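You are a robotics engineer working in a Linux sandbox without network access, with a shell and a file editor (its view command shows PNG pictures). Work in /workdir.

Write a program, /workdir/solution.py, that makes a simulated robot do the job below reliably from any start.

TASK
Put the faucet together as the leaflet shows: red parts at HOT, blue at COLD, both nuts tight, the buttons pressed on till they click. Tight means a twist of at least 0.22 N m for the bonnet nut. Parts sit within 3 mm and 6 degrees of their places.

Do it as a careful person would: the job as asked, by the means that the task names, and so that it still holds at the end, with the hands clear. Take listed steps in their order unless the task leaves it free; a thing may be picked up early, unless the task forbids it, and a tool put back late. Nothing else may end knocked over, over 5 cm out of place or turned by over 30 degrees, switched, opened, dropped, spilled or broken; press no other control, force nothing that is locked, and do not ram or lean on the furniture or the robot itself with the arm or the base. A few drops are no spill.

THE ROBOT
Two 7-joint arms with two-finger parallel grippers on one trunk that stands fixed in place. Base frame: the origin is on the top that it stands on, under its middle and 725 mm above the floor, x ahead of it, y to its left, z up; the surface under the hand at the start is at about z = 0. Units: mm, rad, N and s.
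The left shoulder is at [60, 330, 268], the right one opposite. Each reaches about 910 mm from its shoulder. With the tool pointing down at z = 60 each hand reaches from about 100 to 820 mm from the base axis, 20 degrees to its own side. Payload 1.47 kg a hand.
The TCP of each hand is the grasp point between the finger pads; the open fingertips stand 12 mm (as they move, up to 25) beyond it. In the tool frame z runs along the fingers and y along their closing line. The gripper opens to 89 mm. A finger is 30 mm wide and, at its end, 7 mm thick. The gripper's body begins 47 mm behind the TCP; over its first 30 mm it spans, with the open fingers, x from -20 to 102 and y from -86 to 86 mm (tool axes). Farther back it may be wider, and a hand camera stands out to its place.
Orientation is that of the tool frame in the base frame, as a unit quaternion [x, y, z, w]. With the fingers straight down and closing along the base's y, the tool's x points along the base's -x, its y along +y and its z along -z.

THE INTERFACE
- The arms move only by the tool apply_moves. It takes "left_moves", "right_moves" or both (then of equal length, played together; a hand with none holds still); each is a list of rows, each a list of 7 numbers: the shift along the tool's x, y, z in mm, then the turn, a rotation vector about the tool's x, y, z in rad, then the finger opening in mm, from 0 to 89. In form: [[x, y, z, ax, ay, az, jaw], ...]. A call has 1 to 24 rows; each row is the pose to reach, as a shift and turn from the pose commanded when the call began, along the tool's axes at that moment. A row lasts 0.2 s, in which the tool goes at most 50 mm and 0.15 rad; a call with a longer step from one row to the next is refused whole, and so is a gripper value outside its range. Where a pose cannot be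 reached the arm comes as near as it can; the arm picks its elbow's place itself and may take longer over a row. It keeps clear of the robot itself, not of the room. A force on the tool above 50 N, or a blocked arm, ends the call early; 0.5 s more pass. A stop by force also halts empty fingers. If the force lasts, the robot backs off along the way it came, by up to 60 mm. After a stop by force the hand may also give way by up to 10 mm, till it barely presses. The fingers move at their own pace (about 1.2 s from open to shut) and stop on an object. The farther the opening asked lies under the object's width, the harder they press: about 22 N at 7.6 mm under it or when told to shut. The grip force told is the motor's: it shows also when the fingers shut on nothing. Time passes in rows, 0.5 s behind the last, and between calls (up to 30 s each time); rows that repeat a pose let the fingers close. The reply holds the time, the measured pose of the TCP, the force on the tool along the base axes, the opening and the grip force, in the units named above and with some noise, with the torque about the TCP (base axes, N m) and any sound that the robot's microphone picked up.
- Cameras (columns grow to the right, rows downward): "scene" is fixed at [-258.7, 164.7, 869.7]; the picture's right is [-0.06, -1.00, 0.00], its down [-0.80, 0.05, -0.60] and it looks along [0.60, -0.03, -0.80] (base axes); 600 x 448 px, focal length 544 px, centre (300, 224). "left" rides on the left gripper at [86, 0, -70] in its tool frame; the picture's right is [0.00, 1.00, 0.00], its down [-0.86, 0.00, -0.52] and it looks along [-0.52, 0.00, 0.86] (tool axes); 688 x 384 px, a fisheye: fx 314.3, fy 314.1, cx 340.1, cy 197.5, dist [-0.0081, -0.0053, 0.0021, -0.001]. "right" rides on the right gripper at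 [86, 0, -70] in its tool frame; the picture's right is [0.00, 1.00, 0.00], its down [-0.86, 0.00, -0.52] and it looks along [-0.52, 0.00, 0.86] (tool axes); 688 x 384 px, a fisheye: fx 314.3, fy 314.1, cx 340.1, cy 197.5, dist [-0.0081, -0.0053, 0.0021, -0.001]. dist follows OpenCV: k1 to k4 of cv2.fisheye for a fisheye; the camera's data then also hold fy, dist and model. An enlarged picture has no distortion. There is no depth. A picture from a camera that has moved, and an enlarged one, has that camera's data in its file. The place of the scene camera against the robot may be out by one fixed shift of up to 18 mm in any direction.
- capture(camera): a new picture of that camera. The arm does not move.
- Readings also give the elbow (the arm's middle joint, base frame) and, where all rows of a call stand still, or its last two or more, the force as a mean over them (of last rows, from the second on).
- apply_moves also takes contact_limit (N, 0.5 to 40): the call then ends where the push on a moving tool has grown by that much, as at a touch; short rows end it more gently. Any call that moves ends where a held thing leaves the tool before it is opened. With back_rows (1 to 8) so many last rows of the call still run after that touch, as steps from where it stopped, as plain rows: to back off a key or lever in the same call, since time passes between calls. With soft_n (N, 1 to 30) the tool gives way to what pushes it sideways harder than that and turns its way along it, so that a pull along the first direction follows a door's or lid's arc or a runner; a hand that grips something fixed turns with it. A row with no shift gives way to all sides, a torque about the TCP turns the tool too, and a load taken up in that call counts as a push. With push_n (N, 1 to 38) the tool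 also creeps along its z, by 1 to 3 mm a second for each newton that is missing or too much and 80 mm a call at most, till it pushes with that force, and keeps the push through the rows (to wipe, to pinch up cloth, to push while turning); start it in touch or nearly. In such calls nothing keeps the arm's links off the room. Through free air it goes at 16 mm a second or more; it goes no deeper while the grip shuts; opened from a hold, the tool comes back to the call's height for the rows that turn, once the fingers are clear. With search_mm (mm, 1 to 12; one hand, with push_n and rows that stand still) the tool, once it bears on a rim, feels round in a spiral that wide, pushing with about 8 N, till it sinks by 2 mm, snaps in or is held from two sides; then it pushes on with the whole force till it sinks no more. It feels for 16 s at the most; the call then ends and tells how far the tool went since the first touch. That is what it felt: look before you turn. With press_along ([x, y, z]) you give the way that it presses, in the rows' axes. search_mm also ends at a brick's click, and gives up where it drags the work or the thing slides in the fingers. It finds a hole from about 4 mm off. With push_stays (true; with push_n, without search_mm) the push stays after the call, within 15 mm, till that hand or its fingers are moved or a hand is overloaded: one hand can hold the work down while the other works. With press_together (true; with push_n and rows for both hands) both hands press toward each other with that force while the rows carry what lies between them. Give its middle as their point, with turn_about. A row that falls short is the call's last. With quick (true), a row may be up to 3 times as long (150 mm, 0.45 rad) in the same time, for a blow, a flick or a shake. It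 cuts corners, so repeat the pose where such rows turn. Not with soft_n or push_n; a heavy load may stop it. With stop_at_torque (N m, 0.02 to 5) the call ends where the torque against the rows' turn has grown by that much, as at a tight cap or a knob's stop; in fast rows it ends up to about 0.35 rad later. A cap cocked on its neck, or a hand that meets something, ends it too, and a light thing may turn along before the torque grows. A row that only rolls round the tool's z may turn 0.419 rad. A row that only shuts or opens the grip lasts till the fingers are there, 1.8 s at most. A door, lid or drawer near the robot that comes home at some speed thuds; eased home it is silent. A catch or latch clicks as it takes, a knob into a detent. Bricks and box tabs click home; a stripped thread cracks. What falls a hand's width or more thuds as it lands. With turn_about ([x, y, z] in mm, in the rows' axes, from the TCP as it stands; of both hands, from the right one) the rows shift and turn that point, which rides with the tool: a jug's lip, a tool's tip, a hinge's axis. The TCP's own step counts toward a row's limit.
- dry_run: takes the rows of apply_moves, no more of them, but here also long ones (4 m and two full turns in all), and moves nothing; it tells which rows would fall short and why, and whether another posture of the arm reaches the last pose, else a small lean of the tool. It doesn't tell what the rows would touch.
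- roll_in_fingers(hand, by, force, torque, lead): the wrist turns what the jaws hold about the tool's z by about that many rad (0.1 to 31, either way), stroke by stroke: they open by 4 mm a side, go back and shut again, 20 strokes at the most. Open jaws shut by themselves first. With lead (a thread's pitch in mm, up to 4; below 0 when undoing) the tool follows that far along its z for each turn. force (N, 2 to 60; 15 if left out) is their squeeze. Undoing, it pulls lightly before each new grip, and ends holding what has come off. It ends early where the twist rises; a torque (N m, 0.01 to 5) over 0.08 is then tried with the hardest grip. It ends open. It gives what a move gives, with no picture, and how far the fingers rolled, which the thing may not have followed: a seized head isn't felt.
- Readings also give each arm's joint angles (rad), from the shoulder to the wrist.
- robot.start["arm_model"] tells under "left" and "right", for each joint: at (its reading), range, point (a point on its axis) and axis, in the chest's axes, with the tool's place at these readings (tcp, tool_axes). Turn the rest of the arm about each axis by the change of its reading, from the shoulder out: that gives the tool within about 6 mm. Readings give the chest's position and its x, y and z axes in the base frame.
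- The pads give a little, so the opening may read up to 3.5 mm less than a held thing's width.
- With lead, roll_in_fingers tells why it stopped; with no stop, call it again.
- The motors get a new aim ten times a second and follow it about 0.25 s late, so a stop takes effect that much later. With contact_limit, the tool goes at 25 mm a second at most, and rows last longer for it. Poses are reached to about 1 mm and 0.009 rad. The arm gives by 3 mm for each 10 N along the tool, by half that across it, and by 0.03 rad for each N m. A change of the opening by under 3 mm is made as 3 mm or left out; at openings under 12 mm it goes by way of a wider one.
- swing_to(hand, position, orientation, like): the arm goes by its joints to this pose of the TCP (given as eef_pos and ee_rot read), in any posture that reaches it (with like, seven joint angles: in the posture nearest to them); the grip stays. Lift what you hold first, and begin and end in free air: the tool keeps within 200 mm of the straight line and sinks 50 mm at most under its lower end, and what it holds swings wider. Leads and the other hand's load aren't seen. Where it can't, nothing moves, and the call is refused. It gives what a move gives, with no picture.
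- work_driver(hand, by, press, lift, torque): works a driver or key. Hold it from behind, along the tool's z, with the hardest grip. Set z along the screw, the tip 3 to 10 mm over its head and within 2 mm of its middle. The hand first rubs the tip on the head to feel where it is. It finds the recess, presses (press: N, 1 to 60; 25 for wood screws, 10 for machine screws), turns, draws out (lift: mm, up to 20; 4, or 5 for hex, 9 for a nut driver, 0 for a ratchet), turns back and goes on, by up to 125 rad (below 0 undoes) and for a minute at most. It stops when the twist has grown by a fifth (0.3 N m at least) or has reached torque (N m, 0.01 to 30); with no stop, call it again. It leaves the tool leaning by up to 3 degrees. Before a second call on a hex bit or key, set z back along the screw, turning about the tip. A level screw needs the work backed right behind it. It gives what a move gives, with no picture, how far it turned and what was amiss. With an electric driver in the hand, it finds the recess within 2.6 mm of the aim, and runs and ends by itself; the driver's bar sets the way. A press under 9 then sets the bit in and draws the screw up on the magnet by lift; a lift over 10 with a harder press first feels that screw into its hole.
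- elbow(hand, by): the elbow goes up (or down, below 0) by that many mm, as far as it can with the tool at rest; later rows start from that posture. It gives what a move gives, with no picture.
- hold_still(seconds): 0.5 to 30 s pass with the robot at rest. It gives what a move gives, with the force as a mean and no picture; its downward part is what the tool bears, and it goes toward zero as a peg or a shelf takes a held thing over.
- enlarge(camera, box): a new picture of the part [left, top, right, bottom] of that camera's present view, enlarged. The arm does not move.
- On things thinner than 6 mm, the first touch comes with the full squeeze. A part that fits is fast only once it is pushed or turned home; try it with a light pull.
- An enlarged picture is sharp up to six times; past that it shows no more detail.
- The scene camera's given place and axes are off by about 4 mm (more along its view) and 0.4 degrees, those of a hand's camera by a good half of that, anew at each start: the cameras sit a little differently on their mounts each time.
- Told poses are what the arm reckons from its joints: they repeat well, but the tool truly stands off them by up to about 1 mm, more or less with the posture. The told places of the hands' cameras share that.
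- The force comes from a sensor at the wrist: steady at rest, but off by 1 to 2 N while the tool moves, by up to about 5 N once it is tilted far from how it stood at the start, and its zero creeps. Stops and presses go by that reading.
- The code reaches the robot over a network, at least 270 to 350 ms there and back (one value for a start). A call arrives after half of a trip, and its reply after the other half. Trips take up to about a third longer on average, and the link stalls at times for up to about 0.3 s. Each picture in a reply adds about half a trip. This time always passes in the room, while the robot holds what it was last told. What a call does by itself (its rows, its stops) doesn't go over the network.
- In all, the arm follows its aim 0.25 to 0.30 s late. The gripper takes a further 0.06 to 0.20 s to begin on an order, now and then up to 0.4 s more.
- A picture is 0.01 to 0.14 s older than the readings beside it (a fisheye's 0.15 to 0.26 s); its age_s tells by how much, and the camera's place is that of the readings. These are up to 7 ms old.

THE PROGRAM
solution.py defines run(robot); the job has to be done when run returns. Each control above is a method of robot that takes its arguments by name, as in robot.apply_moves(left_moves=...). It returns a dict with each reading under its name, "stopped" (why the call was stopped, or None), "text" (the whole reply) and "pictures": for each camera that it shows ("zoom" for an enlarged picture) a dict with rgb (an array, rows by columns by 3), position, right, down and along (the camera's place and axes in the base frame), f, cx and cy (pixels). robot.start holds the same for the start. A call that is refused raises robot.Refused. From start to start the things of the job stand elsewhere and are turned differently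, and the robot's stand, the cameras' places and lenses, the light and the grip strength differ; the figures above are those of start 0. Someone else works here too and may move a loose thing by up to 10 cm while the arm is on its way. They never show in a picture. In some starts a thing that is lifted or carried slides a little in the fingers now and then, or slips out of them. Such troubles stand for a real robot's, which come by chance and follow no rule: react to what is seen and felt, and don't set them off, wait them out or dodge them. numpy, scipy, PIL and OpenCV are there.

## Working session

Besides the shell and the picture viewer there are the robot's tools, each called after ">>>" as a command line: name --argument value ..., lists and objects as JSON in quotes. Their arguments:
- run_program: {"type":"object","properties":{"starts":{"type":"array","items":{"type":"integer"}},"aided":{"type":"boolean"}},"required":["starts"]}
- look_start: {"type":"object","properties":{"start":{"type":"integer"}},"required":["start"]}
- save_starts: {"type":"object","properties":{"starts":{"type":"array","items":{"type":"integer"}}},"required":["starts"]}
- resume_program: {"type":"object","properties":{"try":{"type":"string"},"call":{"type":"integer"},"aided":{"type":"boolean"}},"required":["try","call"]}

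Start 0 reads:
time_s: 0.0
left_eef_pos: [333.0, 206.5, 385.3]
left_ee_rot: [-0.001, 1.0, 0.0, 0.0]
left_wrist_force: [0.0, 0.0, 0.0]
left_torque: [0.0, 0.0, 0.0]
left_width: 89.0
left_finger_force: 0.1
left_joint angles: [0.7, -0.592, -0.182, 2.11, -0.101, 1.614, -2.595]
left_elbow: [-26.1, 414.9, 540.0]
right_eef_pos: [379.0, -97.3, 378.0]
right_ee_rot: [0.0, 1.0, 0.0, 0.0]
right_wrist_force: [0.0, 0.0, 0.0]
right_torque: [0.0, 0.0, 0.0]
right_width: 89.0
right_finger_force: 0.0
right_joint angles: [0.829, -0.274, -0.166, 1.89, -0.044, 1.52, -2.47]
right_elbow: [47.1, -356.8, 564.2]
chest position: [0.1, 0.0, 268.0]
chest axes: [[1.0, -0.0002, 0.0], [0.0002, 1.0, 0.0], [0.0, 0.0, 1.0]]
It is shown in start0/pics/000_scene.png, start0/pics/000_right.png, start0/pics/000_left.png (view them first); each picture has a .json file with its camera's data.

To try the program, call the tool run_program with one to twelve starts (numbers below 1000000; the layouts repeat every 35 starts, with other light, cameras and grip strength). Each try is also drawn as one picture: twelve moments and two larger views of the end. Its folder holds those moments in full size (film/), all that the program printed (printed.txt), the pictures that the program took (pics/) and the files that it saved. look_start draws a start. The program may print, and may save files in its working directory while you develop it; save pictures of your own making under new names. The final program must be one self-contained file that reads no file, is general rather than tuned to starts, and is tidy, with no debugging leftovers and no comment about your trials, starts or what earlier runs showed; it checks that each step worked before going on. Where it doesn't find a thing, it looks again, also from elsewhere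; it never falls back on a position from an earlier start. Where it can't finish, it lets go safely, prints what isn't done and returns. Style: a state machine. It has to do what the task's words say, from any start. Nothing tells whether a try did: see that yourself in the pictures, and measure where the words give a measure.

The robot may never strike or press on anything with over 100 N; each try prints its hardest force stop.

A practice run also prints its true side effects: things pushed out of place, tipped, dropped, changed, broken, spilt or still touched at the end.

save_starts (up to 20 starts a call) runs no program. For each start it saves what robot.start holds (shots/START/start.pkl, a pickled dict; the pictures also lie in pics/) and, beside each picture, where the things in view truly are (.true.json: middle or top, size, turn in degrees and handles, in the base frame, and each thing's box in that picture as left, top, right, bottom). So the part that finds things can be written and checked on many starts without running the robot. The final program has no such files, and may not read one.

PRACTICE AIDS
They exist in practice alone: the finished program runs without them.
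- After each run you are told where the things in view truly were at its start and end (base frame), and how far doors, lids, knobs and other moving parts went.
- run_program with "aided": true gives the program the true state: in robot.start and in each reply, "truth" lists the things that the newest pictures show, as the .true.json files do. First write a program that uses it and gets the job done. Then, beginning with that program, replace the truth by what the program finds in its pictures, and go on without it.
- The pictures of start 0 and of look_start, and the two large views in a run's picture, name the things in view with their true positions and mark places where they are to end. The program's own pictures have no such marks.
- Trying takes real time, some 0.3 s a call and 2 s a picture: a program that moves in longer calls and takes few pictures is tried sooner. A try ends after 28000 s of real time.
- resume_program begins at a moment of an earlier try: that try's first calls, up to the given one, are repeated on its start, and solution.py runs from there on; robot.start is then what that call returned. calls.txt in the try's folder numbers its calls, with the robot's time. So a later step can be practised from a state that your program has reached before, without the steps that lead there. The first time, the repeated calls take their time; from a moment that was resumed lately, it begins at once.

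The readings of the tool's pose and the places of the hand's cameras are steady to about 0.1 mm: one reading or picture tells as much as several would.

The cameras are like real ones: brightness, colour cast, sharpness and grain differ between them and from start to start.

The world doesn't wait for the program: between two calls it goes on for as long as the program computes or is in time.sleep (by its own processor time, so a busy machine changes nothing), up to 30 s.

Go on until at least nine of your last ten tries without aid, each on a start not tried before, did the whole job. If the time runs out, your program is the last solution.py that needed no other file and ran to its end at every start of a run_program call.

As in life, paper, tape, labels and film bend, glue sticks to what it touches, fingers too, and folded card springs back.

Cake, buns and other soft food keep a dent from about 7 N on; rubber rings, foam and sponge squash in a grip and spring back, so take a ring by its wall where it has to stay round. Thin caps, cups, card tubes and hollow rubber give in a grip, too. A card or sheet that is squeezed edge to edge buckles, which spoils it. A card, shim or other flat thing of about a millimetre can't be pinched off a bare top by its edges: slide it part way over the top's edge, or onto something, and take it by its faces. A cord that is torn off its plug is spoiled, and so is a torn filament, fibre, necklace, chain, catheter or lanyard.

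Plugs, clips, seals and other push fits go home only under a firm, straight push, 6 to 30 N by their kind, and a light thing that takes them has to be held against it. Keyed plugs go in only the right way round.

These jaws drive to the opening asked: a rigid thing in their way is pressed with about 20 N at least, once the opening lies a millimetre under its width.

```bash
cd /workdir; ls -laR . | head -50; for f in start0/pics/*.json; do echo $f; cat $f; echo; done; nproc; free -g; python3 -V
```

```text
.:
total 16
drwxr-xr-x  4 agent agent 4096 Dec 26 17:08 .
drwxr-xr-x 22 root  root  4096 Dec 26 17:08 ..
drwxr-xr-x  2 agent agent 4096 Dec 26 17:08 pics
drwxr-xr-x  3 agent agent 4096 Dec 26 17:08 start0

./pics:
total 8
drwxr-xr-x 2 agent agent 4096 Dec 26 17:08 .
drwxr-xr-x 4 agent agent 4096 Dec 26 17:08 ..

./start0:
total 12
drwxr-xr-x 3 agent agent 4096 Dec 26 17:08 .
drwxr-xr-x 4 agent agent 4096 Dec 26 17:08 ..
drwxr-xr-x 2 agent agent 4096 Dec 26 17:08 pics

./start0/pics:
total 1232
drwxr-xr-x 2 agent agent   4096 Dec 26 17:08 .
drwxr-xr-x 3 agent agent   4096 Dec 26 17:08 ..
-rw-r--r-- 1 agent agent    271 Jan  1  1970 000_left.json
-rw-r--r-- 1 agent agent 404464 Jan  1  1970 000_left.png
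-rw-r--r-- 1 agent agent    270 Jan  1  1970 000_right.json
-rw-r--r-- 1 agent agent 383901 Jan  1  1970 000_right.png
-rw-r--r-- 1 agent agent    197 Jan  1  1970 000_scene.json
-rw-r--r-- 1 agent agent 449494 Jan  1  1970 000_scene.png
start0/pics/000_left.json
{"position": [248.0, 205.8, 455.9], "right": [-0.0022, 1.0, -0.0017], "down": [0.8555, 0.0029, 0.5177], "along": [0.5177, -0.0002, -0.8555], "f": 314.3, "cx": 340.1, "cy": 197.5, "fy": 314.1, "dist": [-0.0081, -0.0053, 0.0021, -0.001], "model": "fisheye", "age_s": 0.238}
start0/pics/000_right.json
{"position": [293.7, -97.5, 449.1], "right": [-0.0018, 1.0, -0.0004], "down": [0.8553, 0.0018, 0.5181], "along": [0.5181, 0.0005, -0.8553], "f": 314.3, "cx": 340.1, "cy": 197.5, "fy": 314.1, "dist": [-0.0081, -0.0053, 0.0021, -0.001], "model": "fisheye", "age_s": 0.197}
start0/pics/000_scene.json
{"position": [-258.7, 164.7, 869.7], "right": [-0.0578, -0.9983, 0.0], "down": [-0.8001, 0.0463, -0.5981], "along": [0.5971, -0.0345, -0.8014], "f": 543.9, "cx": 300.0, "cy": 224.0, "age_s": 0.086}
2
               total        used        free      shared  buff/cache   available
Mem:               3           0           3           0           0           3
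Swap:              0           0           0
Python 3.13.15
```

View /workdir/start0/pics/000_scene.png

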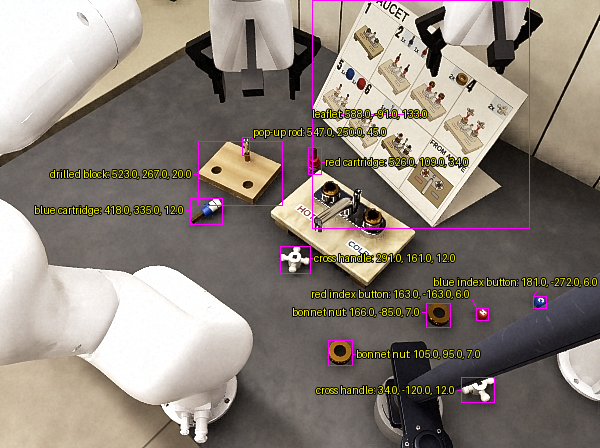

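View /workdir/start0/pics/000_right.png

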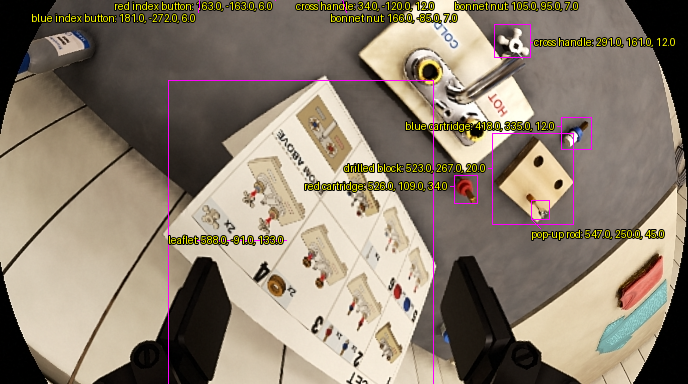

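View /workdir/start0/pics/000_left.png

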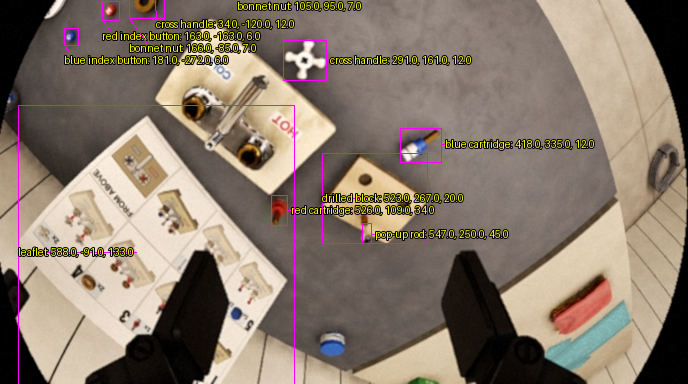

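>>> save_starts --starts '[0,1,2,3,4,5,6,7,8,9,10,11,12,13,14,15,16,17,18,19]'

```text
shots/0: start.pkl, pics/000_scene.true.json, pics/000_right.true.json, pics/000_left.true.json
shots/1: start.pkl, pics/000_scene.true.json, pics/000_right.true.json, pics/000_left.true.json
shots/2: start.pkl, pics/000_scene.true.json, pics/000_right.true.json, pics/000_left.true.json
shots/3: start.pkl, pics/000_scene.true.json, pics/000_right.true.json, pics/000_left.true.json
shots/4: start.pkl, pics/000_scene.true.json, pics/000_right.true.json, pics/000_left.true.json
shots/5: start.pkl, pics/000_scene.true.json, pics/000_right.true.json, pics/000_left.true.json
shots/6: start.pkl, pics/000_scene.true.json, pics/000_right.true.json, pics/000_left.true.json
shots/7: start.pkl, pics/000_scene.true.json, pics/000_right.true.json, pics/000_left.true.json
shots/8: start.pkl, pics/000_scene.true.json, pics/000_right.true.json, pics/000_left.true.json
shots/9: start.pkl, pics/000_scene.true.json, pics/000_right.true.json, pics/000_left.true.json
shots/10: start.pkl, pics/000_scene.true.json, pics/000_right.true.json, pics/000_left.true.json
shots/11: start.pkl, pics/000_scene.true.json, pics/000_right.true.json, pics/000_left.true.json
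shots/12: start.pkl, pics/000_scene.true.json, pics/000_right.true.json, pics/000_left.true.json
shots/13: start.pkl, pics/000_scene.true.json, pics/000_right.true.json, pics/000_left.true.json
shots/14: start.pkl, pics/000_scene.true.json, pics/000_right.true.json, pics/000_left.true.json
shots/15: start.pkl, pics/000_scene.true.json, pics/000_right.true.json, pics/000_left.true.json
shots/16: start.pkl, pics/000_scene.true.json, pics/000_right.true.json, pics/000_left.true.json
shots/17: start.pkl, pics/000_scene.true.json, pics/000_right.true.json, pics/000_left.true.json
shots/18: start.pkl, pics/000_scene.true.json, pics/000_right.true.json, pics/000_left.true.json
shots/19: start.pkl, pics/000_scene.true.json, pics/000_right.true.json, pics/000_left.true.json
```

```bash
cd /workdir; cat > solution.py <<'E'
import pickle
def run(robot):
    print(robot.start.keys())
    print(robot.start['text'])
    print(robot.start['arm_model'])
    print([m for m in dir(robot) if not m.startswith('_')])
    for box in ([305,0,535,230],[335,0,455,100],[310,50,430,150],[410,60,530,160],[380,120,500,230],[265,160,425,290],[185,125,335,235]):
        r=robot.enlarge(camera='scene',box=box)
        print(r['text'], r['pictures']['zoom']['rgb'].shape, {k:v for k,v in r['pictures']['zoom'].items() if k!='rgb'})
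    print(r.keys())
E
```

```text
(no output)
```

>>> run_program --starts '[0]' --aided true

```text
start 0: the program ran to its end; ended at 4 s after 7 calls; force stops 0; side effects: none; picture: runs/002_start0/film.png
truly, at the start (base frame, mm): red cartridge middle [526.0, 109.0, 34.0], turned 118.0 degrees; cross handle middle [291.0, 161.0, 12.0], turned 167.0 degrees; blue cartridge middle [418.0, 335.0, 12.0], turned -148.0 degrees; cross handle middle [34.0, -120.0, 12.0], turned -73.0 degrees; pop-up rod middle [547.0, 250.0, 45.0], turned -124.0 degrees; bonnet nut middle [105.0, 95.0, 7.0], turned 137.0 degrees; red index button middle [163.0, -163.0, 6.0], turned 124.0 degrees; bonnet nut middle [166.0, -85.0, 7.0], turned -114.0 degrees; blue index button middle [181.0, -272.0, 6.0], turned 154.0 degrees; leaflet middle [588.0, -91.0, 133.0], turned -149.0 degrees; drilled block middle [523.0, 267.0, 20.0], turned -124.0 degrees
truly, at the end (base frame, mm): red cartridge middle [526.0, 109.0, 34.0], turned 118.0 degrees; cross handle middle [291.0, 161.0, 12.0], turned 167.0 degrees; blue cartridge middle [418.0, 335.0, 12.0], turned -148.0 degrees; cross handle middle [34.0, -120.0, 12.0], turned -73.0 degrees; pop-up rod middle [547.0, 250.0, 45.0], turned -124.0 degrees; bonnet nut middle [105.0, 95.0, 7.0], turned 137.0 degrees; red index button middle [163.0, -163.0, 6.0], turned 124.0 degrees; bonnet nut middle [166.0, -85.0, 7.0], turned -114.0 degrees; blue index button middle [181.0, -272.0, 6.0], turned 154.0 degrees; leaflet middle [588.0, -91.0, 133.0], turned -149.0 degrees; drilled block middle [523.0, 267.0, 20.0], turned -124.0 degrees
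0.1822, -0.199, 0.9629], [-0.6201, 0.7832, 0.0445], [0.7817, 0.6217, -0.049], [-0.6225, 0.7827, 0.0002], [0.0006, 0.0007, -1.0]], 'slides': [False, False, False, False, False, False, False], 'tcp': [379.1, -97.3, 110.0], 'tool_axes': [[-1.0, -0.0007, -0.0006], [-0.0007, 1.0, 0.0007], [0.0006, 0.0007, -1.0]]}}
['Refused', 'start']
1.95 times; it has an f, cx and cy of its own (448, 600, 3) {'position': array([-258.7,  164.7,  869.7]), 'right': array([-0.0578, -0.9983,  0.    ]), 'down': array([-0.8001,  0.0463, -0.5981]), 'along': array([ 0.5971, -0.0345, -0.8014]), 'f': 1059.5, 'cx': 66.3, 'cy': 436.3, 'age_s': 0.086}
4.48 times; it has an f, cx and cy of its own (448, 600, 3) {'position': array([-258.7,  164.7,  869.7]), 'right': array([-0.0578, -0.9983,  0.    ]), 'down': array([-0.8001,  0.0463, -0.5981]), 'along': array([ 0.5971, -0.0345, -0.8014]), 'f': 2436.8, 'cx': -125.6, 'cy': 1003.5, 'age_s': 0.083}
4.48 times; it has an f, cx and cy of its own (448, 600, 3) {'position': array([-258.7,  164.7,  869.7]), 'right': array([-0.0578, -0.9983,  0.    ]), 'down': array([-0.8001,  0.0463, -0.5981]), 'along': array([ 0.5971, -0.0345, -0.8014]), 'f': 2436.8, 'cx': -13.6, 'cy': 779.5, 'age_s': 0.084}
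4.48 times; it has an f, cx and cy of its own (448, 600, 3) {'position': array([-258.7,  164.7,  869.7]), 'right': array([-0.0578, -0.9983,  0.    ]), 'down': array([-0.8001,  0.0463, -0.5981]), 'along': array([ 0.5971, -0.0345, -0.8014]), 'f': 2436.8, 'cx': -461.6, 'cy': 734.7, 'age_s': 0.091}
4.07 times; it has an f, cx and cy of its own (448, 600, 3) {'position': array([-258.7,  164.7,  869.7]), 'right': array([-0.0578, -0.9983,  0.    ]), 'down': array([-0.8001,  0.0463, -0.5981]), 'along': array([ 0.5971, -0.0345, -0.8014]), 'f': 2215.3, 'cx': -270.2, 'cy': 423.6, 'age_s': 0.069}
3.45 times; it has an f, cx and cy of its own (448, 600, 3) {'position': array([-258.7,  164.7,  869.7]), 'right': array([-0.0578, -0.9983,  0.    ]), 'down': array([-0.8001,  0.0463, -0.5981]), 'along': array([ 0.5971, -0.0345, -0.8014]), 'f': 1874.4, 'cx': 144.9, 'cy': 220.6, 'age_s': 0.086}
4.00 times; it has an f, cx and cy of its own (448, 600, 3) {'position': array([-258.7,  164.7,  869.7]), 'right': array([-0.0578, -0.9983,  0.    ]), 'down': array([-0.8001,  0.0463, -0.5981]), 'along': array([ 0.5971, -0.0345, -0.8014]), 'f': 2175.7, 'cx': 460.0, 'cy': 400.0, 'age_s': 0.07}
dict_keys(['stopped', 'text', '4.00 times; it has an f, cx and cy of its own', 'truth', 'pictures'])
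```

```bash
cd /workdir; ls -R runs | head -40; head -c 4000 runs/002_start0/printed.txt; cat runs/002_start0/calls.txt; cat shots/0/pics/000_scene.true.json; python3 -c "
from PIL import Image
import glob
f=sorted(glob.glob('runs/002_start0/pics/*zoom*.png'))
print(f)
im=Image.new('RGB',(1200,896))
for i,k in enumerate([1,2,3,4]): im.paste(Image.open(f[k]),((i%2)*600,(i//2)*448))
im.save('pics/a.png')
im=Image.new('RGB',(1200,448))
for i,k in enumerate([5,6]): im.paste(Image.open(f[k]),((i%2)*600,(i//2)*448))
im.save('pics/b.png')
"
```

```text
runs:
002_start0

runs/002_start0:
calls.txt
film
film.png
pics
printed.txt
solution.py

runs/002_start0/film:
00_0s.png
01_0s.png
02_0s.png
03_0s.png
04_0s.png
05_0s.png
06_4s.png
07_4s.png
08_4s.png
09_4s.png
10_4s.png
11_4s.png

runs/002_start0/pics:
000_left.json
000_left.png
000_right.json
000_right.png
000_scene.json
000_scene.png
001_zoom.json
001_zoom.png
002_zoom.json
002_zoom.png
003_zoom.json
003_zoom.png
004_zoom.json
004_zoom.png
dict_keys(['stopped', 'text', 'time_s', 'left_eef_pos', 'left_ee_rot', 'left_wrist_force', 'left_torque', 'left_width', 'left_finger_force', 'left_joint angles', 'left_elbow', 'right_eef_pos', 'right_ee_rot', 'right_wrist_force', 'right_torque', 'right_width', 'right_finger_force', 'right_joint angles', 'right_elbow', 'chest position', 'chest axes', 'truth', 'pictures', 'arm_model'])
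time_s: 0.0
left_eef_pos: [333.0, 206.5, 385.3]
left_ee_rot: [-0.001, 1.0, 0.0, 0.0]
left_wrist_force: [0.0, 0.0, 0.0]
left_torque: [0.0, 0.0, 0.0]
left_width: 89.0
left_finger_force: 0.1
left_joint angles: [0.7, -0.592, -0.182, 2.11, -0.101, 1.614, -2.595]
left_elbow: [-26.1, 414.9, 540.0]
right_eef_pos: [379.0, -97.3, 378.0]
right_ee_rot: [0.0, 1.0, 0.0, 0.0]
right_wrist_force: [0.0, 0.0, 0.0]
right_torque: [0.0, 0.0, 0.0]
right_width: 89.0
right_finger_force: 0.0
right_joint angles: [0.829, -0.274, -0.166, 1.89, -0.044, 1.52, -2.47]
right_elbow: [47.1, -356.8, 564.2]
chest position: [0.1, 0.0, 268.0]
chest axes: [[1.0, -0.0002, 0.0], [0.0002, 1.0, 0.0], [0.0, 0.0, 1.0]]
{'left': {'at': [0.7004, -0.59132, -0.18169, 2.11063, -0.10088, 1.61391, -2.59583], 'range': [[-3.05433, 3.05433], [-2.02458, 2.05949], [-3.05433, 3.05433], [-0.05236, 3.15905], [-3.05433, 3.05433], [-1.65806, 3.10669], [-3.05433, 3.05433]], 'point': [[60.0, 330.0, 0.0], [60.0, 330.0, 0.0], [-64.9, 435.3, 243.3], [-26.0, 414.9, 272.1], [267.9, 246.1, 364.0], [267.9, 246.1, 364.0], [332.9, 206.7, 267.0]], 'axis': [[0.0, 0.0, -1.0], [0.6445, 0.7646, 0.0], [0.4262, -0.3593, -0.8302], [0.5192, 0.8487, -0.1007], [-0.8545, 0.5175, -0.0435], [0.518, 0.8554, -0.0001], [-0.0002, 0.0003, 1.0]], 'slides': [False, False, False, False, False, False, False], 'tcp': [332.9, 206.6, 117.2], 'tool_axes': [[-1.0, -0.0013, -0.0002], [-0.0013, 1.0, -0.0003], [0.0002, -0.0003, -1.0]]}, 'right': {'at': [0.82921, -0.27314, -0.16563, 1.88949, -0.04433, 1.52088, -2.47051], 'range': [[-3.05433, 3.05433], [-2.02458, 2.05949], [-3.05433, 3.05433], [-0.05236, 3.15905], [-3.05433, 3.05433], [-1.65806, 3.10669], [-3.05433, 3.05433]], 'point': [[60.0, -330.0, 0.0], [60.0, -330.0, 0.0], [6.6, -388.3, 282.2], [46.7, -357.4, 296.1], [319.5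, -144.8, 356.7], [319.5, -144.8, 356.7], [379.1, -97.4, 259.8]], 'axis': [[0.0, 0.0, 1.0], [-0.7374, 0.6754, 0.0], [-0.1822, -0.199, 0.9629], [-0.6201, 0.7832, 0.0445], [0.7817, 0.6217, -0.049], [-0.6225, 0.7827, 0.0002], [0.0006, 0.0007, -1.0]], 'slides': [False, False, False, False, False, False, False], 'tcp': [379.1, -97.3, 110.0], 'tool_axes': [[-1.0, -0.0007, -0.0006], [-0.0007, 1.0, 0.0007], [0.0006, 0.0007, -1.0]]}}
['Refused', 'start']
1.95 times; it has an f, cx and cy of its own (448, 600, 3) {'position': array([-258.7,  164.7,  869.7]), 'right': array([-0.0578, -0.9983,  0.    ]), 'down': array([-0.8001,  0.0463, -0.5981]), 'along': array([ 0.5971, -0.0345, -0.8014]), 'f': 1059.5, 'cx': 66.3, 'cy': 436.3, 'age_s': 0.086}
4.48 times; it has an f, cx and cy of its own (448, 600, 3) {'position': array([-258.7,  164.7,  869.7]), 'right': array([-0.0578, -0.9983,  0.    ]), 'down': array([-0.8001,  0.0463, -0.5981]), 'along': array([ 0.5971, -0.0345, -0.8014]), 'f': 2436.8, 'cx': -125.6, 'cy': 1003.5, 'age_s': 0.083}
4.48 times; it has an f, cx and cy of its own (448, 600, 3) {'position': array([-258.7,  164.7,  869.7]), 'right': array([-0.0578, -0.9983,  0.    ]), 'down': array([-0.8001,  0.0463, -0.5981]), 'along': array([ 0.5971, -0.0345, -0.8014]), 'f': 2436.8, 'cx': -13.6, 'cy': 779.5, 'age_s': 0.084}
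4.48 times; it has an f, cx and cy of its own (448, 600, 3) {'position': array([-258.7,  164.7,  869.7]), 'right': array([-0.0578, -0.9983,  0.    ]), 'down': array([-0.8001,  0.0463, -0.5981]), 'along': array([ 0.5971, -0.0345, -0.8014]), 'f': 2436.8, 'cx': -461.6, 'cy': 734.7, 'age_s': 0.091}
4.07 times; it has an f, cx and cy of its own (448, 600, 3) {'position': array([-258.7,  164.7,  869.7]), 'right': array([-0.0578, -0.9983,  0.    ]), 'down': array([-0.8001,  0.1 0.2 s enlarge
2 0.7 s enlarge
3 1.2 s enlarge
4 1.8 s enlarge
5 2.3 s enlarge
6 2.8 s enlarge
7 3.4 s enlarge
{"time_s": 0.0, "things": [{"name": "red cartridge", "centre": [526.0, 109.0, 34.0], "size": [28.0, 28.0, 69.0], "yaw": 118.0, "tilt": 0, "foot_top_z": [0.0, 69.0], "box": [308, 147, 321, 174]}, {"name": "cross handle", "centre": [291.0, 161.0, 12.0], "size": [56.0, 56.0, 24.0], "yaw": 167.0, "tilt": 0, "foot_top_z": [0.0, 24.0], "box": [280, 246, 310, 273]}, {"name": "blue cartridge", "centre": [418.0, 335.0, 12.0], "size": [28.0, 28.0, 69.0], "yaw": -148.0, "tilt": 102, "foot_top_z": [-11.0, 35.0], "box": [190, 198, 222, 224]}, {"name": "cross handle", "centre": [34.0, -120.0, 12.0], "size": [56.0, 56.0, 24.0], "yaw": -73.0, "tilt": 0, "foot_top_z": [0.0, 24.0], "box": [461, 377, 494, 402]}, {"name": "pop-up rod", "centre": [547.0, 250.0, 45.0], "size": [14.0, 14.0, 80.0], "yaw": -124.0, "tilt": 0, "foot_top_z": [5.0, 85.0], "box": [242, 137, 249, 155]}, {"name": "bonnet nut", "centre": [105.0, 95.0, 7.0], "size": [38.0, 38.0, 14.0], "yaw": 137.0, "tilt": 0, "foot_top_z": [0.0, 15.0], "box": [328, 340, 352, 365]}, {"name": "red index button", "centre": [163.0, -163.0, 6.0], "size": [19.0, 19.0, 12.0], "yaw": 124.0, "tilt": 0, "foot_top_z": [0.0, 12.0], "box": [476, 308, 488, 320]}, {"name": "bonnet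 nut", "centre": [166.0, -85.0, 7.0], "size": [38.0, 38.0, 14.0], "yaw": -114.0, "tilt": 0, "foot_top_z": [0.0, 15.0], "box": [426, 303, 450, 327]}, {"name": "blue index button", "centre": [181.0, -272.0, 6.0], "size": [19.0, 19.0, 12.0], "yaw": 154.0, "tilt": 0, "foot_top_z": [0.0, 12.0], "box": [533, 296, 546, 308]}, {"name": "leaflet", "centre": [588.0, -91.0, 133.0], "size": [420.0, 193.0, 265.0], "yaw": -149.0, "tilt": 0, "foot_top_z": [0.0, 265.0], "box": [312, 0, 529, 228]}, {"name": "drilled block", "centre": [523.0, 267.0, 20.0], "size": [140.0, 110.0, 40.0], "yaw": -124.0, "tilt": 0, "foot_top_z": [0.0, 40.0], "box": [198, 141, 282, 205]}]}['runs/002_start0/pics/001_zoom.png', 'runs/002_start0/pics/002_zoom.png', 'runs/002_start0/pics/003_zoom.png', 'runs/002_start0/pics/004_zoom.png', 'runs/002_start0/pics/005_zoom.png', 'runs/002_start0/pics/006_zoom.png', 'runs/002_start0/pics/007_zoom.png']
```

View /workdir/pics/a.png

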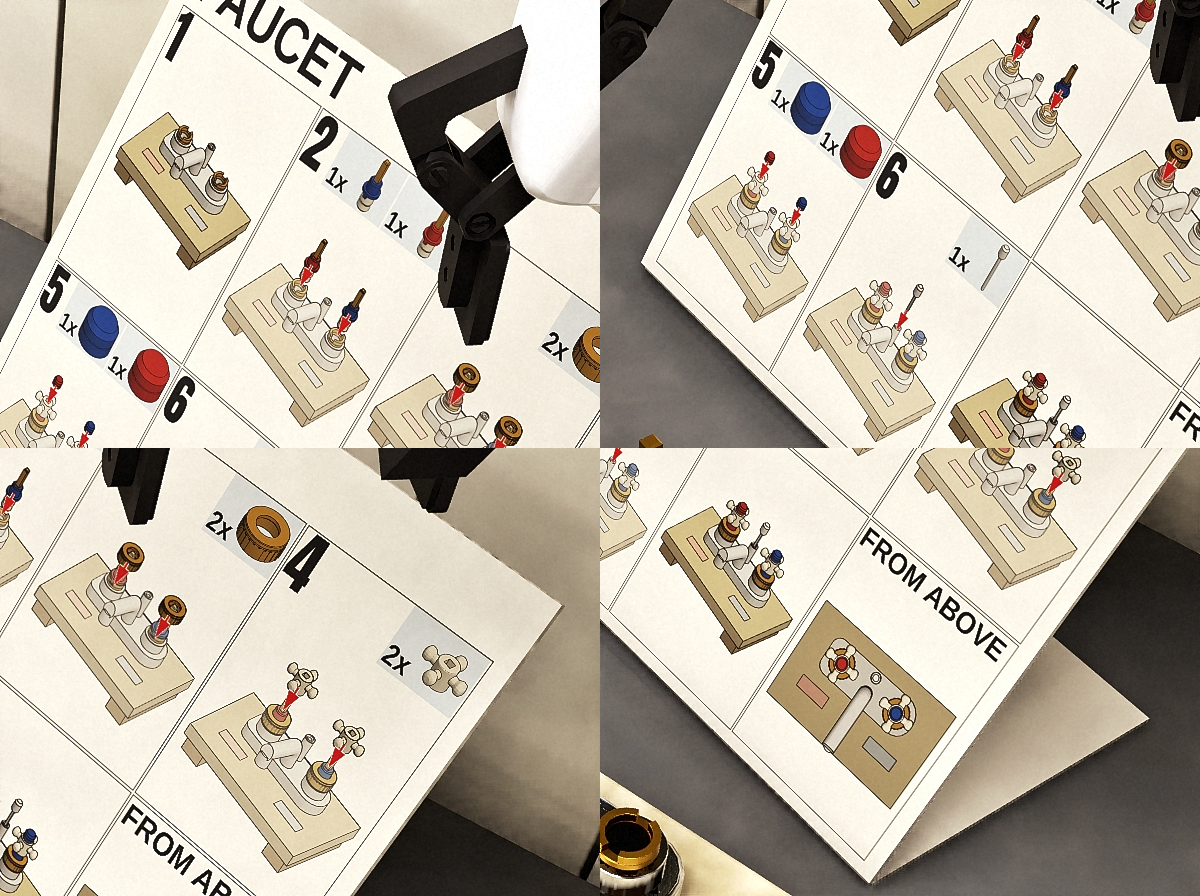

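View /workdir/pics/b.png

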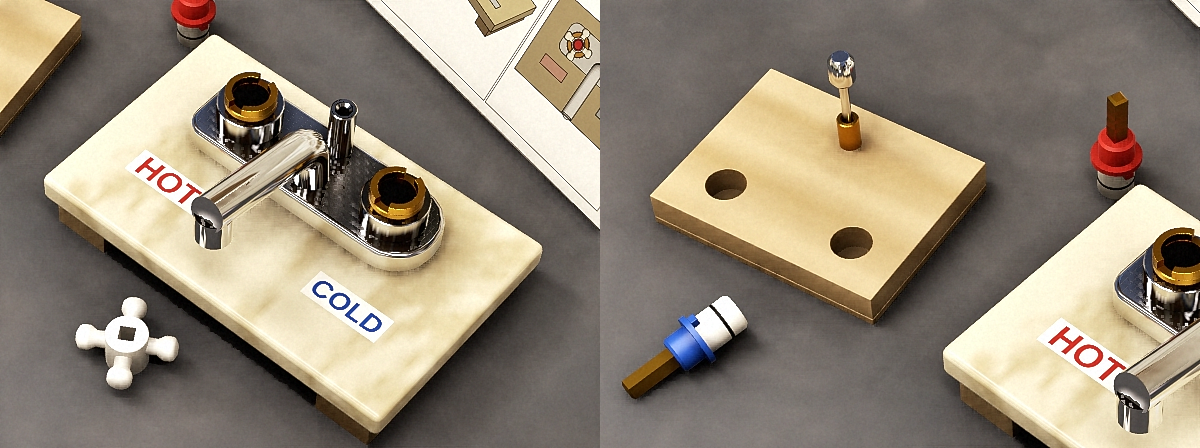

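```bash
cd /workdir; python3 -c "
from PIL import Image
for n,ks in enumerate([range(1,7),range(7,13)]):
  im=Image.new('RGB',(1800,896))
  for i,k in enumerate(ks): im.paste(Image.open(f'shots/{k}/pics/000_scene.png'),((i%3)*600,(i//3)*448))
  im.save(f'pics/s{n}.png')
"
python3 - <<'E'
import json,pickle
for k in range(20):
    T={}
    for c in ['scene','left','right']:
        for t in json.load(open(f'/workdir/shots/{k}/pics/000_{c}.true.json'))['things']:
            T[(t['name'],tuple(t['centre']))]=t
    s=pickle.load(open(f'/workdir/shots/{k}/start.pkl','rb'))
    ab=lambda n:''.join(w[0] for w in n.split())
    print(k,' '.join(f"{ab(t['name'])}({t['centre'][0]:.0f},{t['centre'][1]:.0f},{t['centre'][2]:.0f}|{t['yaw']:.0f}"+(f"|T{t['tilt']}" if t['tilt'] else '')+")" for t in sorted(T.values(),key=lambda t:t['name'])))
E
```

```text
0 bc(418,335,12|-148|T102) bib(181,-272,6|154) bn(105,95,7|137) bn(166,-85,7|-114) ch(291,161,12|167) ch(34,-120,12|-73) db(523,267,20|-124) l(588,-91,133|-149) pr(547,250,45|-124) rc(526,109,34|118) rib(163,-163,6|124)
1 bc(555,72,34|-99) bib(332,-195,6|98) bn(217,92,7|6) bn(219,-73,7|-28) ch(92,66,12|-136) ch(113,-85,12|-32) db(468,332,20|-157) l(642,-61,133|-140) pr(479,304,45|-157) rc(261,140,34|116) rib(367,-60,6|-32)
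2 bc(435,-324,34|158) bib(614,-193,6|59) bn(537,-295,7|118) bn(484,-417,7|-62) ch(264,-186,12|-5) ch(655,-348,12|134) db(184,-67,20|-59) l(591,76,133|-56) pr(209,-52,45|-59) rc(368,37,34|-150) rib(531,-94,6|139)
3 bc(180,146,34|-161) bib(518,-419,6|-135) bn(477,-394,7|-142) bn(646,-390,7|60) ch(777,-217,12|-109) ch(319,-285,12|180) db(249,4,20|-28) l(609,32,133|-55) pr(263,31,45|-28) rc(313,-178,34|-109) rib(619,-217,6|-60)
4 bc(416,24,34|149) bib(639,-236,6|120) bn(333,-466,7|160) bn(502,-482,7|98) ch(325,-295,12|53) ch(567,-269,12|-89) db(171,-69,20|-40) l(644,14,133|-47) pr(190,-46,45|-40) rc(383,114,34|-18) rib(644,-319,6|65)
5 bc(214,-217,34|49) bib(595,-334,6|9) bn(437,-307,7|-119) bn(343,-476,7|89) ch(315,-259,12|-120) ch(287,-359,12|107) db(170,45,20|-60) l(621,43,133|-47) pr(195,60,45|-60) rc(244,-172,34|78) rib(551,-265,6|-151)
6 bc(363,-2,34|171) bib(462,-435,6|97) bn(220,-237,7|61) bn(415,-316,7|-68) ch(318,-350,12|90) ch(601,-259,12|156) l(612,-18,133|-45) pr(165,80,45|-26) rc(169,-165,34|174) rib(428,-121,6|-171)
7 bc(383,-109,34|88) bib(204,6,6|1) bn(128,43,7|6) bn(64,82,7|-41) ch(230,-88,12|161) ch(288,-324,12|-13) db(505,237,20|-126) l(661,-62,133|-128) pr(530,219,45|-126) rc(231,123,34|-41) rib(230,-203,6|113)
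8 bc(654,426,34|154) bib(248,-62,6|74) bn(327,165,7|11) bn(290,14,7|106) ch(385,288,12|103) ch(209,-169,12|134) db(603,277,20|-130) l(675,3,133|-139) pr(626,257,45|-130) rc(419,410,34|-144) rib(374,-35,6|130)
9 bc(593,333,34|-108) bib(211,-96,6|-64) bn(263,121,7|-51) bn(135,19,7|113) ch(446,-60,12|109) ch(117,-75,12|-97) db(524,239,20|-133) l(586,-137,133|-136) pr(546,219,45|-133) rc(482,366,34|74) rib(234,-63,6|-152)
10 bc(318,-52,34|80) bib(680,-385,6|137) bn(502,-318,7|-161) bn(608,-398,7|-85) ch(524,-82,12|152) ch(295,-308,12|54) db(181,18,20|-66) l(615,49,133|-48) pr(209,30,45|-66) rc(205,-259,34|104) rib(582,-198,6|-33)
11 bc(217,134,34|13) bib(283,-174,6|59) bn(200,-55,7|-141) bn(135,-192,7|-37) ch(438,-33,12|-128) ch(155,18,12|73) db(548,238,20|-160) l(657,-63,133|-137) pr(558,210,45|-160) rc(298,291,34|-12) rib(317,-128,6|-113)
12 bc(331,-92,34|-57) bib(717,194,6|-91) bn(560,-266,7|18) bn(660,-180,7|83) ch(469,150,12|34) ch(803,-42,12|132) db(177,-105,20|-14) l(402,330,133|-1) pr(184,-76,45|-14) rc(192,6,34|22) rib(576,56,6|-17)
13 bc(237,177,34|-15) bib(241,-95,6|25) bn(158,37,7|-103) bn(88,122,7|172) ch(330,-201,12|11) ch(101,-87,12|-96) db(545,226,20|-108) l(616,-78,133|-131) pr(574,217,45|-108) rc(205,123,34|137) rib(274,-71,6|151)
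14 bc(363,71,34|-54) bib(724,-261,6|24) bn(536,-357,7|139) bn(604,-295,7|-10) ch(575,-530,12|-61) ch(789,-302,12|28) db(184,-45,20|-29) l(582,102,133|-58) pr(198,-19,45|-29) rc(300,51,34|147) rib(590,-192,6|-15)
15 bc(625,449,34|85) bib(231,-183,6|114) bn(258,228,7|159) bn(224,85,7|-137) ch(271,-30,12|28) ch(359,-182,12|146) db(687,236,20|-141) l(679,-37,133|-135) pr(706,212,45|-141) rc(511,279,34|150) rib(298,34,6|55)
16 bc(380,-84,34|-78) bib(592,-343,6|101) bn(497,-355,7|-94) bn(476,-564,7|34) ch(239,-277,12|-77) ch(302,-516,12|-3) l(558,-11,133|-45) pr(161,-101,45|-45) rc(216,-30,34|63) rib(453,-176,6|-173)
17 bc(536,70,34|174) bib(268,-180,6|12) bn(338,248,7|59) bn(193,233,7|11) cpb(318,-460,85|-135) ch(177,75,12|26) ch(326,-94,12|-81) db(658,212,20|-151) l(600,-127,133|-139) pr(673,185,45|-151) rc(476,-16,34|-134) rib(391,-47,6|15)
18 bc(647,290,34|-41) bib(282,-40,6|-48) bn(247,-5,7|26) bn(86,-53,7|122) ch(256,271,12|36) ch(260,-149,12|-106) db(561,266,20|-118) l(583,-3,133|-130) pr(588,252,45|-118) rc(659,354,34|38) rib(317,-61,6|127)
19 bc(226,-19,34|-35) bib(302,-165,6|-121) bn(239,180,7|-146) bn(101,-7,7|81) ch(382,-69,12|-3) ch(179,-153,12|143) db(481,248,20|-132) l(605,-89,133|-138) pr(504,228,45|-132) rc(575,194,34|-76) rib(236,-116,6|-175)
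```

View /workdir/pics/s0.png

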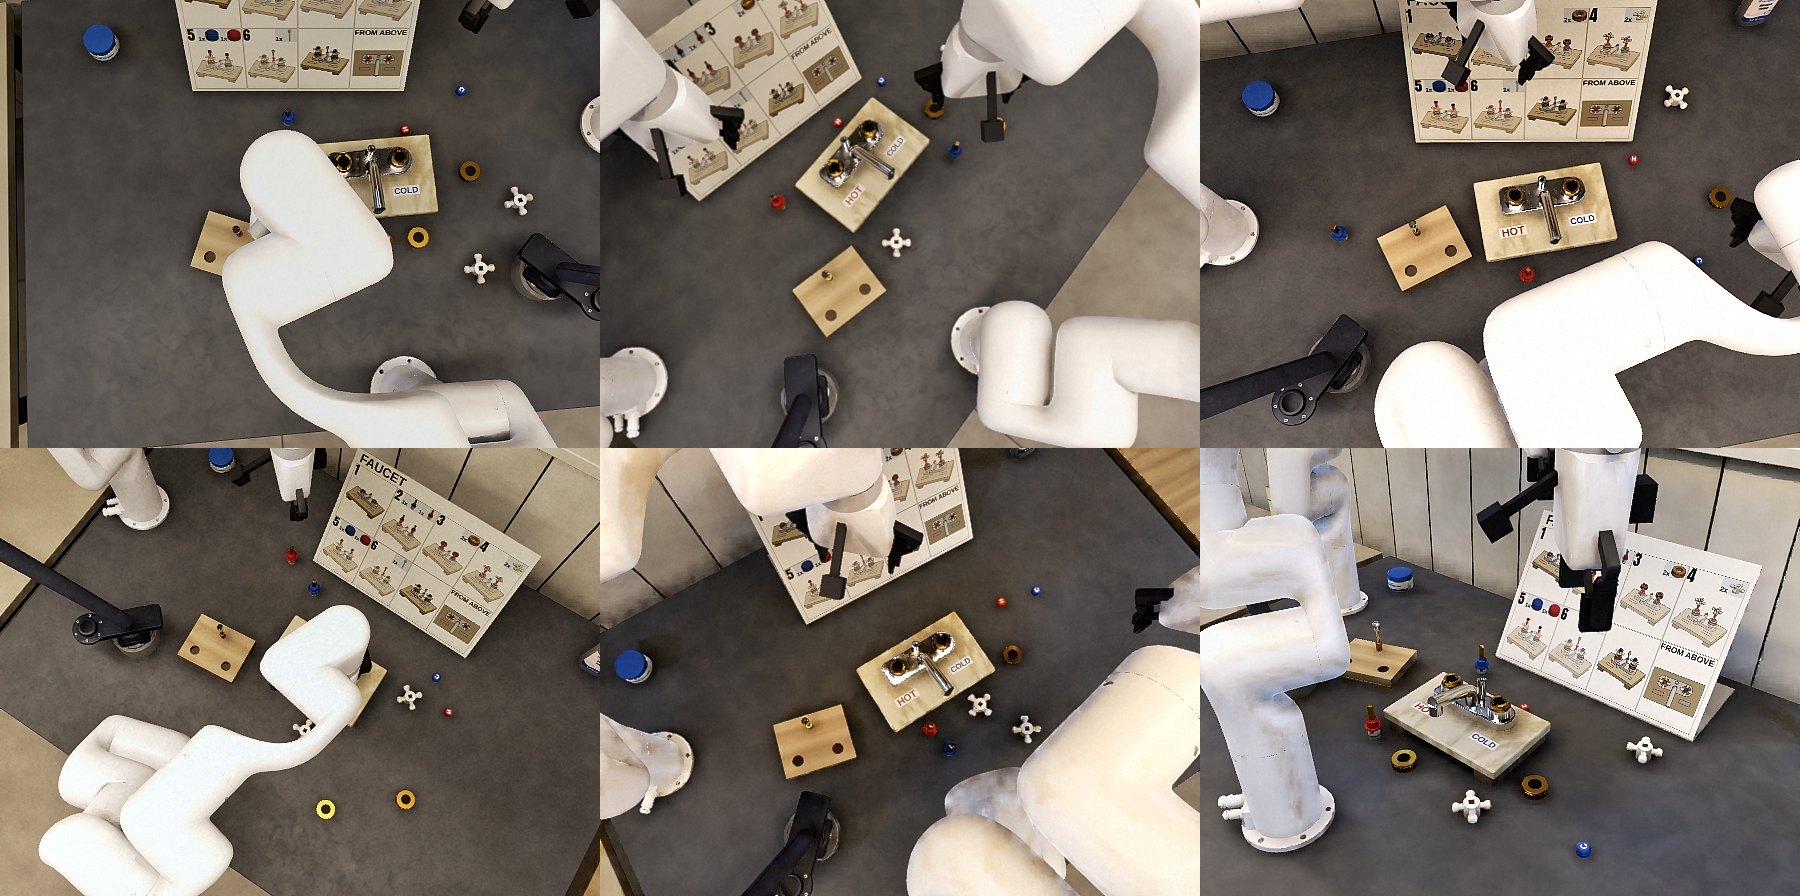

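```bash
mkdir -p /workdir/dev; cd /workdir/dev; cat > base0.py <<'E'
import math, pickle, time
import numpy as np, cv2
from scipy.spatial.transform import Rotation as Rot

def down(yaw, tilt=0.0):
    """tool pointing down, its x axis (camera side) along yaw (deg)"""
    a=math.radians(yaw)
    x=np.array([math.cos(a),math.sin(a),0]); z=np.array([0,0,-1.0])
    return np.column_stack([x,np.cross(z,x),z])@Rot.from_rotvec([0,math.radians(tilt),0]).as_matrix()

class Hand:
    def __init__(s,robot,name):
        s.r=robot; s.n=name; s.read(robot.start); s.sync(); s.jaw=s.w
    def read(s,r):
        n=s.n; s.last=r
        s.p=np.array(r[n+'_eef_pos'],float); s.R=Rot.from_quat(r[n+'_ee_rot']).as_matrix()
        s.w=r[n+'_width']; s.f=np.array(r[n+'_wrist_force']); s.t=np.array(r[n+'_torque']); s.q=np.array(r[n+'_joint angles']); s.g=r[n+'_finger_force']
    def sync(s):
        s.cp=s.p.copy(); s.cR=s.R.copy()
    def show(s,tag=''):
        print(tag,s.n,'t',s.last['time_s'],'p',s.p,'yaw %.1f'%math.degrees(math.atan2(s.R[1,0],s.R[0,0])),'z',s.R[:,2].round(3),'w',s.w,'g',s.g,'f',s.f,'T',s.t,'stop',s.last['stopped'])
    def swing(s,p,R,like=None):
        kw={} if like is None else {'like':list(map(float,like))}
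        r=s.r.swing_to(hand=s.n,position=list(map(float,p)),orientation=Rot.from_matrix(R).as_quat().tolist(),**kw)
        s.read(r); s.cp=np.array(p,float); s.cR=R.copy(); return r
    def go(s,p=None,R=None,jaw=None,step=40,astep=0.14,hold=0,**kw):
        p=s.cp if p is None else np.array(p,float); R=s.cR if R is None else R
        if jaw is not None: s.jaw=jaw
        while True:
            d=s.cR.T@(p-s.cp); a=Rot.from_matrix(s.cR.T@R).as_rotvec()
            n=max(1,math.ceil(max(np.linalg.norm(d)/step,np.linalg.norm(a)/astep)))
            m=min(n,24-hold)
            rows=[[*(d*k/n),*(a*k/n),s.jaw] for k in range(1,m+1)]
            if m==n: rows+=[rows[-1]]*hold
            rows=[[float(v) for v in r] for r in rows]
            r=s.r.apply_moves(**{s.n+'_moves':rows},**kw); s.read(r)
            if r['stopped'] or 'push_n' in kw or 'soft_n' in kw: s.sync(); return r
            s.cp=s.cp+s.cR@(d*m/n); s.cR=s.cR@Rot.from_rotvec(a*m/n).as_matrix()
            if m==n: return r

def project(pic,P):
    d=np.asarray(P,float)-pic['position']
    x,y,z=d@pic['right'],d@pic['down'],d@pic['along']
    if pic.get('model')=='fisheye':
        r=np.hypot(x,y)+1e-12; th=np.arctan2(r,z); k=pic['dist']
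        td=th*(1+k[0]*th**2+k[1]*th**4+k[2]*th**6+k[3]*th**8)
        return np.stack([pic['cx']+pic['f']*td*x/r,pic['cy']+pic['fy']*td*y/r],-1)
    return np.stack([pic['cx']+pic['f']*x/z,pic['cy']+pic['f']*y/z],-1)

def cam_of(h,start):
    pic=dict(start['pictures'][h.n]); p0=np.array(start[h.n+'_eef_pos']); R0=Rot.from_quat(start[h.n+'_ee_rot']).as_matrix()
    M=h.R@R0.T
    pic['position']=h.p+M@(pic['position']-p0)
    for k in('right','down','along'): pic[k]=M@pic[k]
    return pic
def zoom(h,P,half):
    c=cam_of(h,h.r.start); u=project(c,P); d=np.linalg.norm(np.array(P)-c['position']); s=314*half/d
    box=[int(max(0,u[0]-s*1.79)),int(max(0,u[1]-s)),int(min(688,u[0]+s*1.79)),int(min(384,u[1]+s))]
    r=h.r.enlarge(camera=h.n,box=box); return r['pictures']['zoom']
E
cat > e1.py <<'E'
def run(robot):
    L=Hand(robot,'left'); Rr=Hand(robot,'right')
    t=time.time()
    r=L.go([380,100,200],down(180)); print(time.time()-t, r['text'], list(r['pictures']), [k for k in r])
    r=robot.capture(camera='left'); print(r['text'],list(r['pictures']))
    for P,half in (([430,100,70],25),([370,20,70],25),([400,60,70],70)):
        z=zoom(L,P,half); print({k:v for k,v in z.items() if k!='rgb'},z['rgb'].shape)
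    r=L.go([300,161,110],down(180)); zoom(L,[291,161,12],32)
    r=L.go([400,335,110],down(180)); zoom(L,[418,335,12],32)
    r=L.go([520,130,150],down(90)); zoom(L,[526,109,34],42)
    r=L.go([547,250,150],down(90)); zoom(L,[547,250,55],42)
    r=L.go([300,250,150],down(90))
    r=L.go([120,120,110],down(45)); zoom(L,[105,95,7],25)
    r=Rr.go([200,-200,300],down(180))
    r=Rr.go([190,-200,100],down(270)); zoom(Rr,[163,-163,6],20);zoom(Rr,[181,-272,6],20)
    print(r['text'])
    print(robot.dry_run(right_moves=[[0,0,0,0,0,3.0,89],[0,0,0,0,0,6.0,89]]))
E
cat base0.py e1.py > ../solution.py
```

```text
(no output)
```

>>> run_program --starts '[0]'

```text
start 0: the program crashed; ended at 20 s after 16 calls; force stops 1, the hardest at 55 N; side effects: none; picture: runs/003_start0/film.png
truly, at the start (base frame, mm): red cartridge middle [526.0, 109.0, 34.0], turned 118.0 degrees; cross handle middle [291.0, 161.0, 12.0], turned 167.0 degrees; blue cartridge middle [418.0, 335.0, 12.0], turned -148.0 degrees; cross handle middle [34.0, -120.0, 12.0], turned -73.0 degrees; pop-up rod middle [547.0, 250.0, 45.0], turned -124.0 degrees; bonnet nut middle [105.0, 95.0, 7.0], turned 137.0 degrees; red index button middle [163.0, -163.0, 6.0], turned 124.0 degrees; bonnet nut middle [166.0, -85.0, 7.0], turned -114.0 degrees; blue index button middle [181.0, -272.0, 6.0], turned 154.0 degrees; leaflet middle [588.0, -91.0, 133.0], turned -149.0 degrees; drilled block middle [523.0, 267.0, 20.0], turned -124.0 degrees
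truly, at the end (base frame, mm): red cartridge middle [526.0, 109.0, 34.0], turned 118.0 degrees; cross handle middle [291.0, 161.0, 12.0], turned 167.0 degrees; blue cartridge middle [418.0, 335.0, 12.0], turned -148.0 degrees; cross handle middle [34.0, -120.0, 12.0], turned -73.0 degrees; pop-up rod middle [547.0, 250.0, 45.0], turned -124.0 degrees; bonnet nut middle [105.0, 95.0, 7.0], turned 137.0 degrees; red index button middle [163.0, -163.0, 6.0], turned 124.0 degrees; bonnet nut middle [166.0, -85.0, 7.0], turned -114.0 degrees; blue index button middle [181.0, -272.0, 6.0], turned 154.0 degrees; leaflet middle [588.0, -91.0, 133.0], turned -149.0 degrees
finger_force: 0.0
left_joint angles: [0.764, -0.22, -0.134, 2.356, -0.035, 1.005, -2.489]
left_elbow: [56.0, 344.1, 565.0]
right_eef_pos: [379.0, -97.3, 378.0]
right_ee_rot: [0.0, 1.0, 0.0, 0.0]
right_wrist_force: [0.1, -0.1, 0.1]
right_torque: [0.01, 0.02, 0.01]
right_width: 89.0
right_finger_force: 0.0
right_joint angles: [0.829, -0.274, -0.166, 1.89, -0.045, 1.52, -2.47]
right_elbow: [47.1, -356.8, 564.2]
left joints allow a turn about the tool's z of: [0.524, -6.283]
chest position: [0.1, 0.0, 268.0]
chest axes: [[1.0, 0.0, 0.0], [0.0, 1.0, 0.0], [0.0, 0.0, 1.0]] [] ['stopped', 'text', 'time_s', 'left_eef_pos', 'left_ee_rot', 'left_wrist_force', 'left_torque', 'left_width', 'left_finger_force', 'left_joint angles', 'left_elbow', 'right_eef_pos', 'right_ee_rot', 'right_wrist_force', 'right_torque', 'right_width', 'right_finger_force', 'right_joint angles', 'right_elbow', "left joints allow a turn about the tool's z of", 'chest position', 'chest axes', 'pictures']
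taken ['left']
{'position': array([294.6,  99.3, 270.1]), 'right': array([-0.002 ,  1.    , -0.0017]), 'down': array([0.8556, 0.0026, 0.5177]), 'along': array([ 5.177e-01, -4.000e-04, -8.556e-01]), 'f': 1826.7, 'cx': 344.3, 'cy': 248.4, 'age_s': 0.247} (688, 688, 3)
{'position': array([294.6,  99.3, 270.1]), 'right': array([-0.002 ,  1.    , -0.0017]), 'down': array([0.8556, 0.0026, 0.5177]), 'along': array([ 5.177e-01, -4.000e-04, -8.556e-01]), 'f': 1427.2, 'cx': 922.5, 'cy': 626.9, 'age_s': 0.218} (688, 688, 3)
{'position': array([294.6,  99.3, 270.1]), 'right': array([-0.002 ,  1.    , -0.0016]), 'down': array([0.8556, 0.0026, 0.5176]), 'along': array([ 5.176e-01, -3.000e-04, -8.556e-01]), 'f': 506.9, 'cx': 479.7, 'cy': 384.7, 'age_s': 0.219} (688, 688, 3)
Traceback (most recent call last):
  File "solution.py", line 72, in run
    r=L.go([120,120,110],down(45)); zoom(L,[105,95,7],25)
                                    ~~~~^^^^^^^^^^^^^^^^^
  File "solution.py", line 59, in zoom
    r=h.r.enlarge(camera=h.n,box=box); return r['pictures']['zoom']
Refused: -48 is not a number from 0 to 384
```

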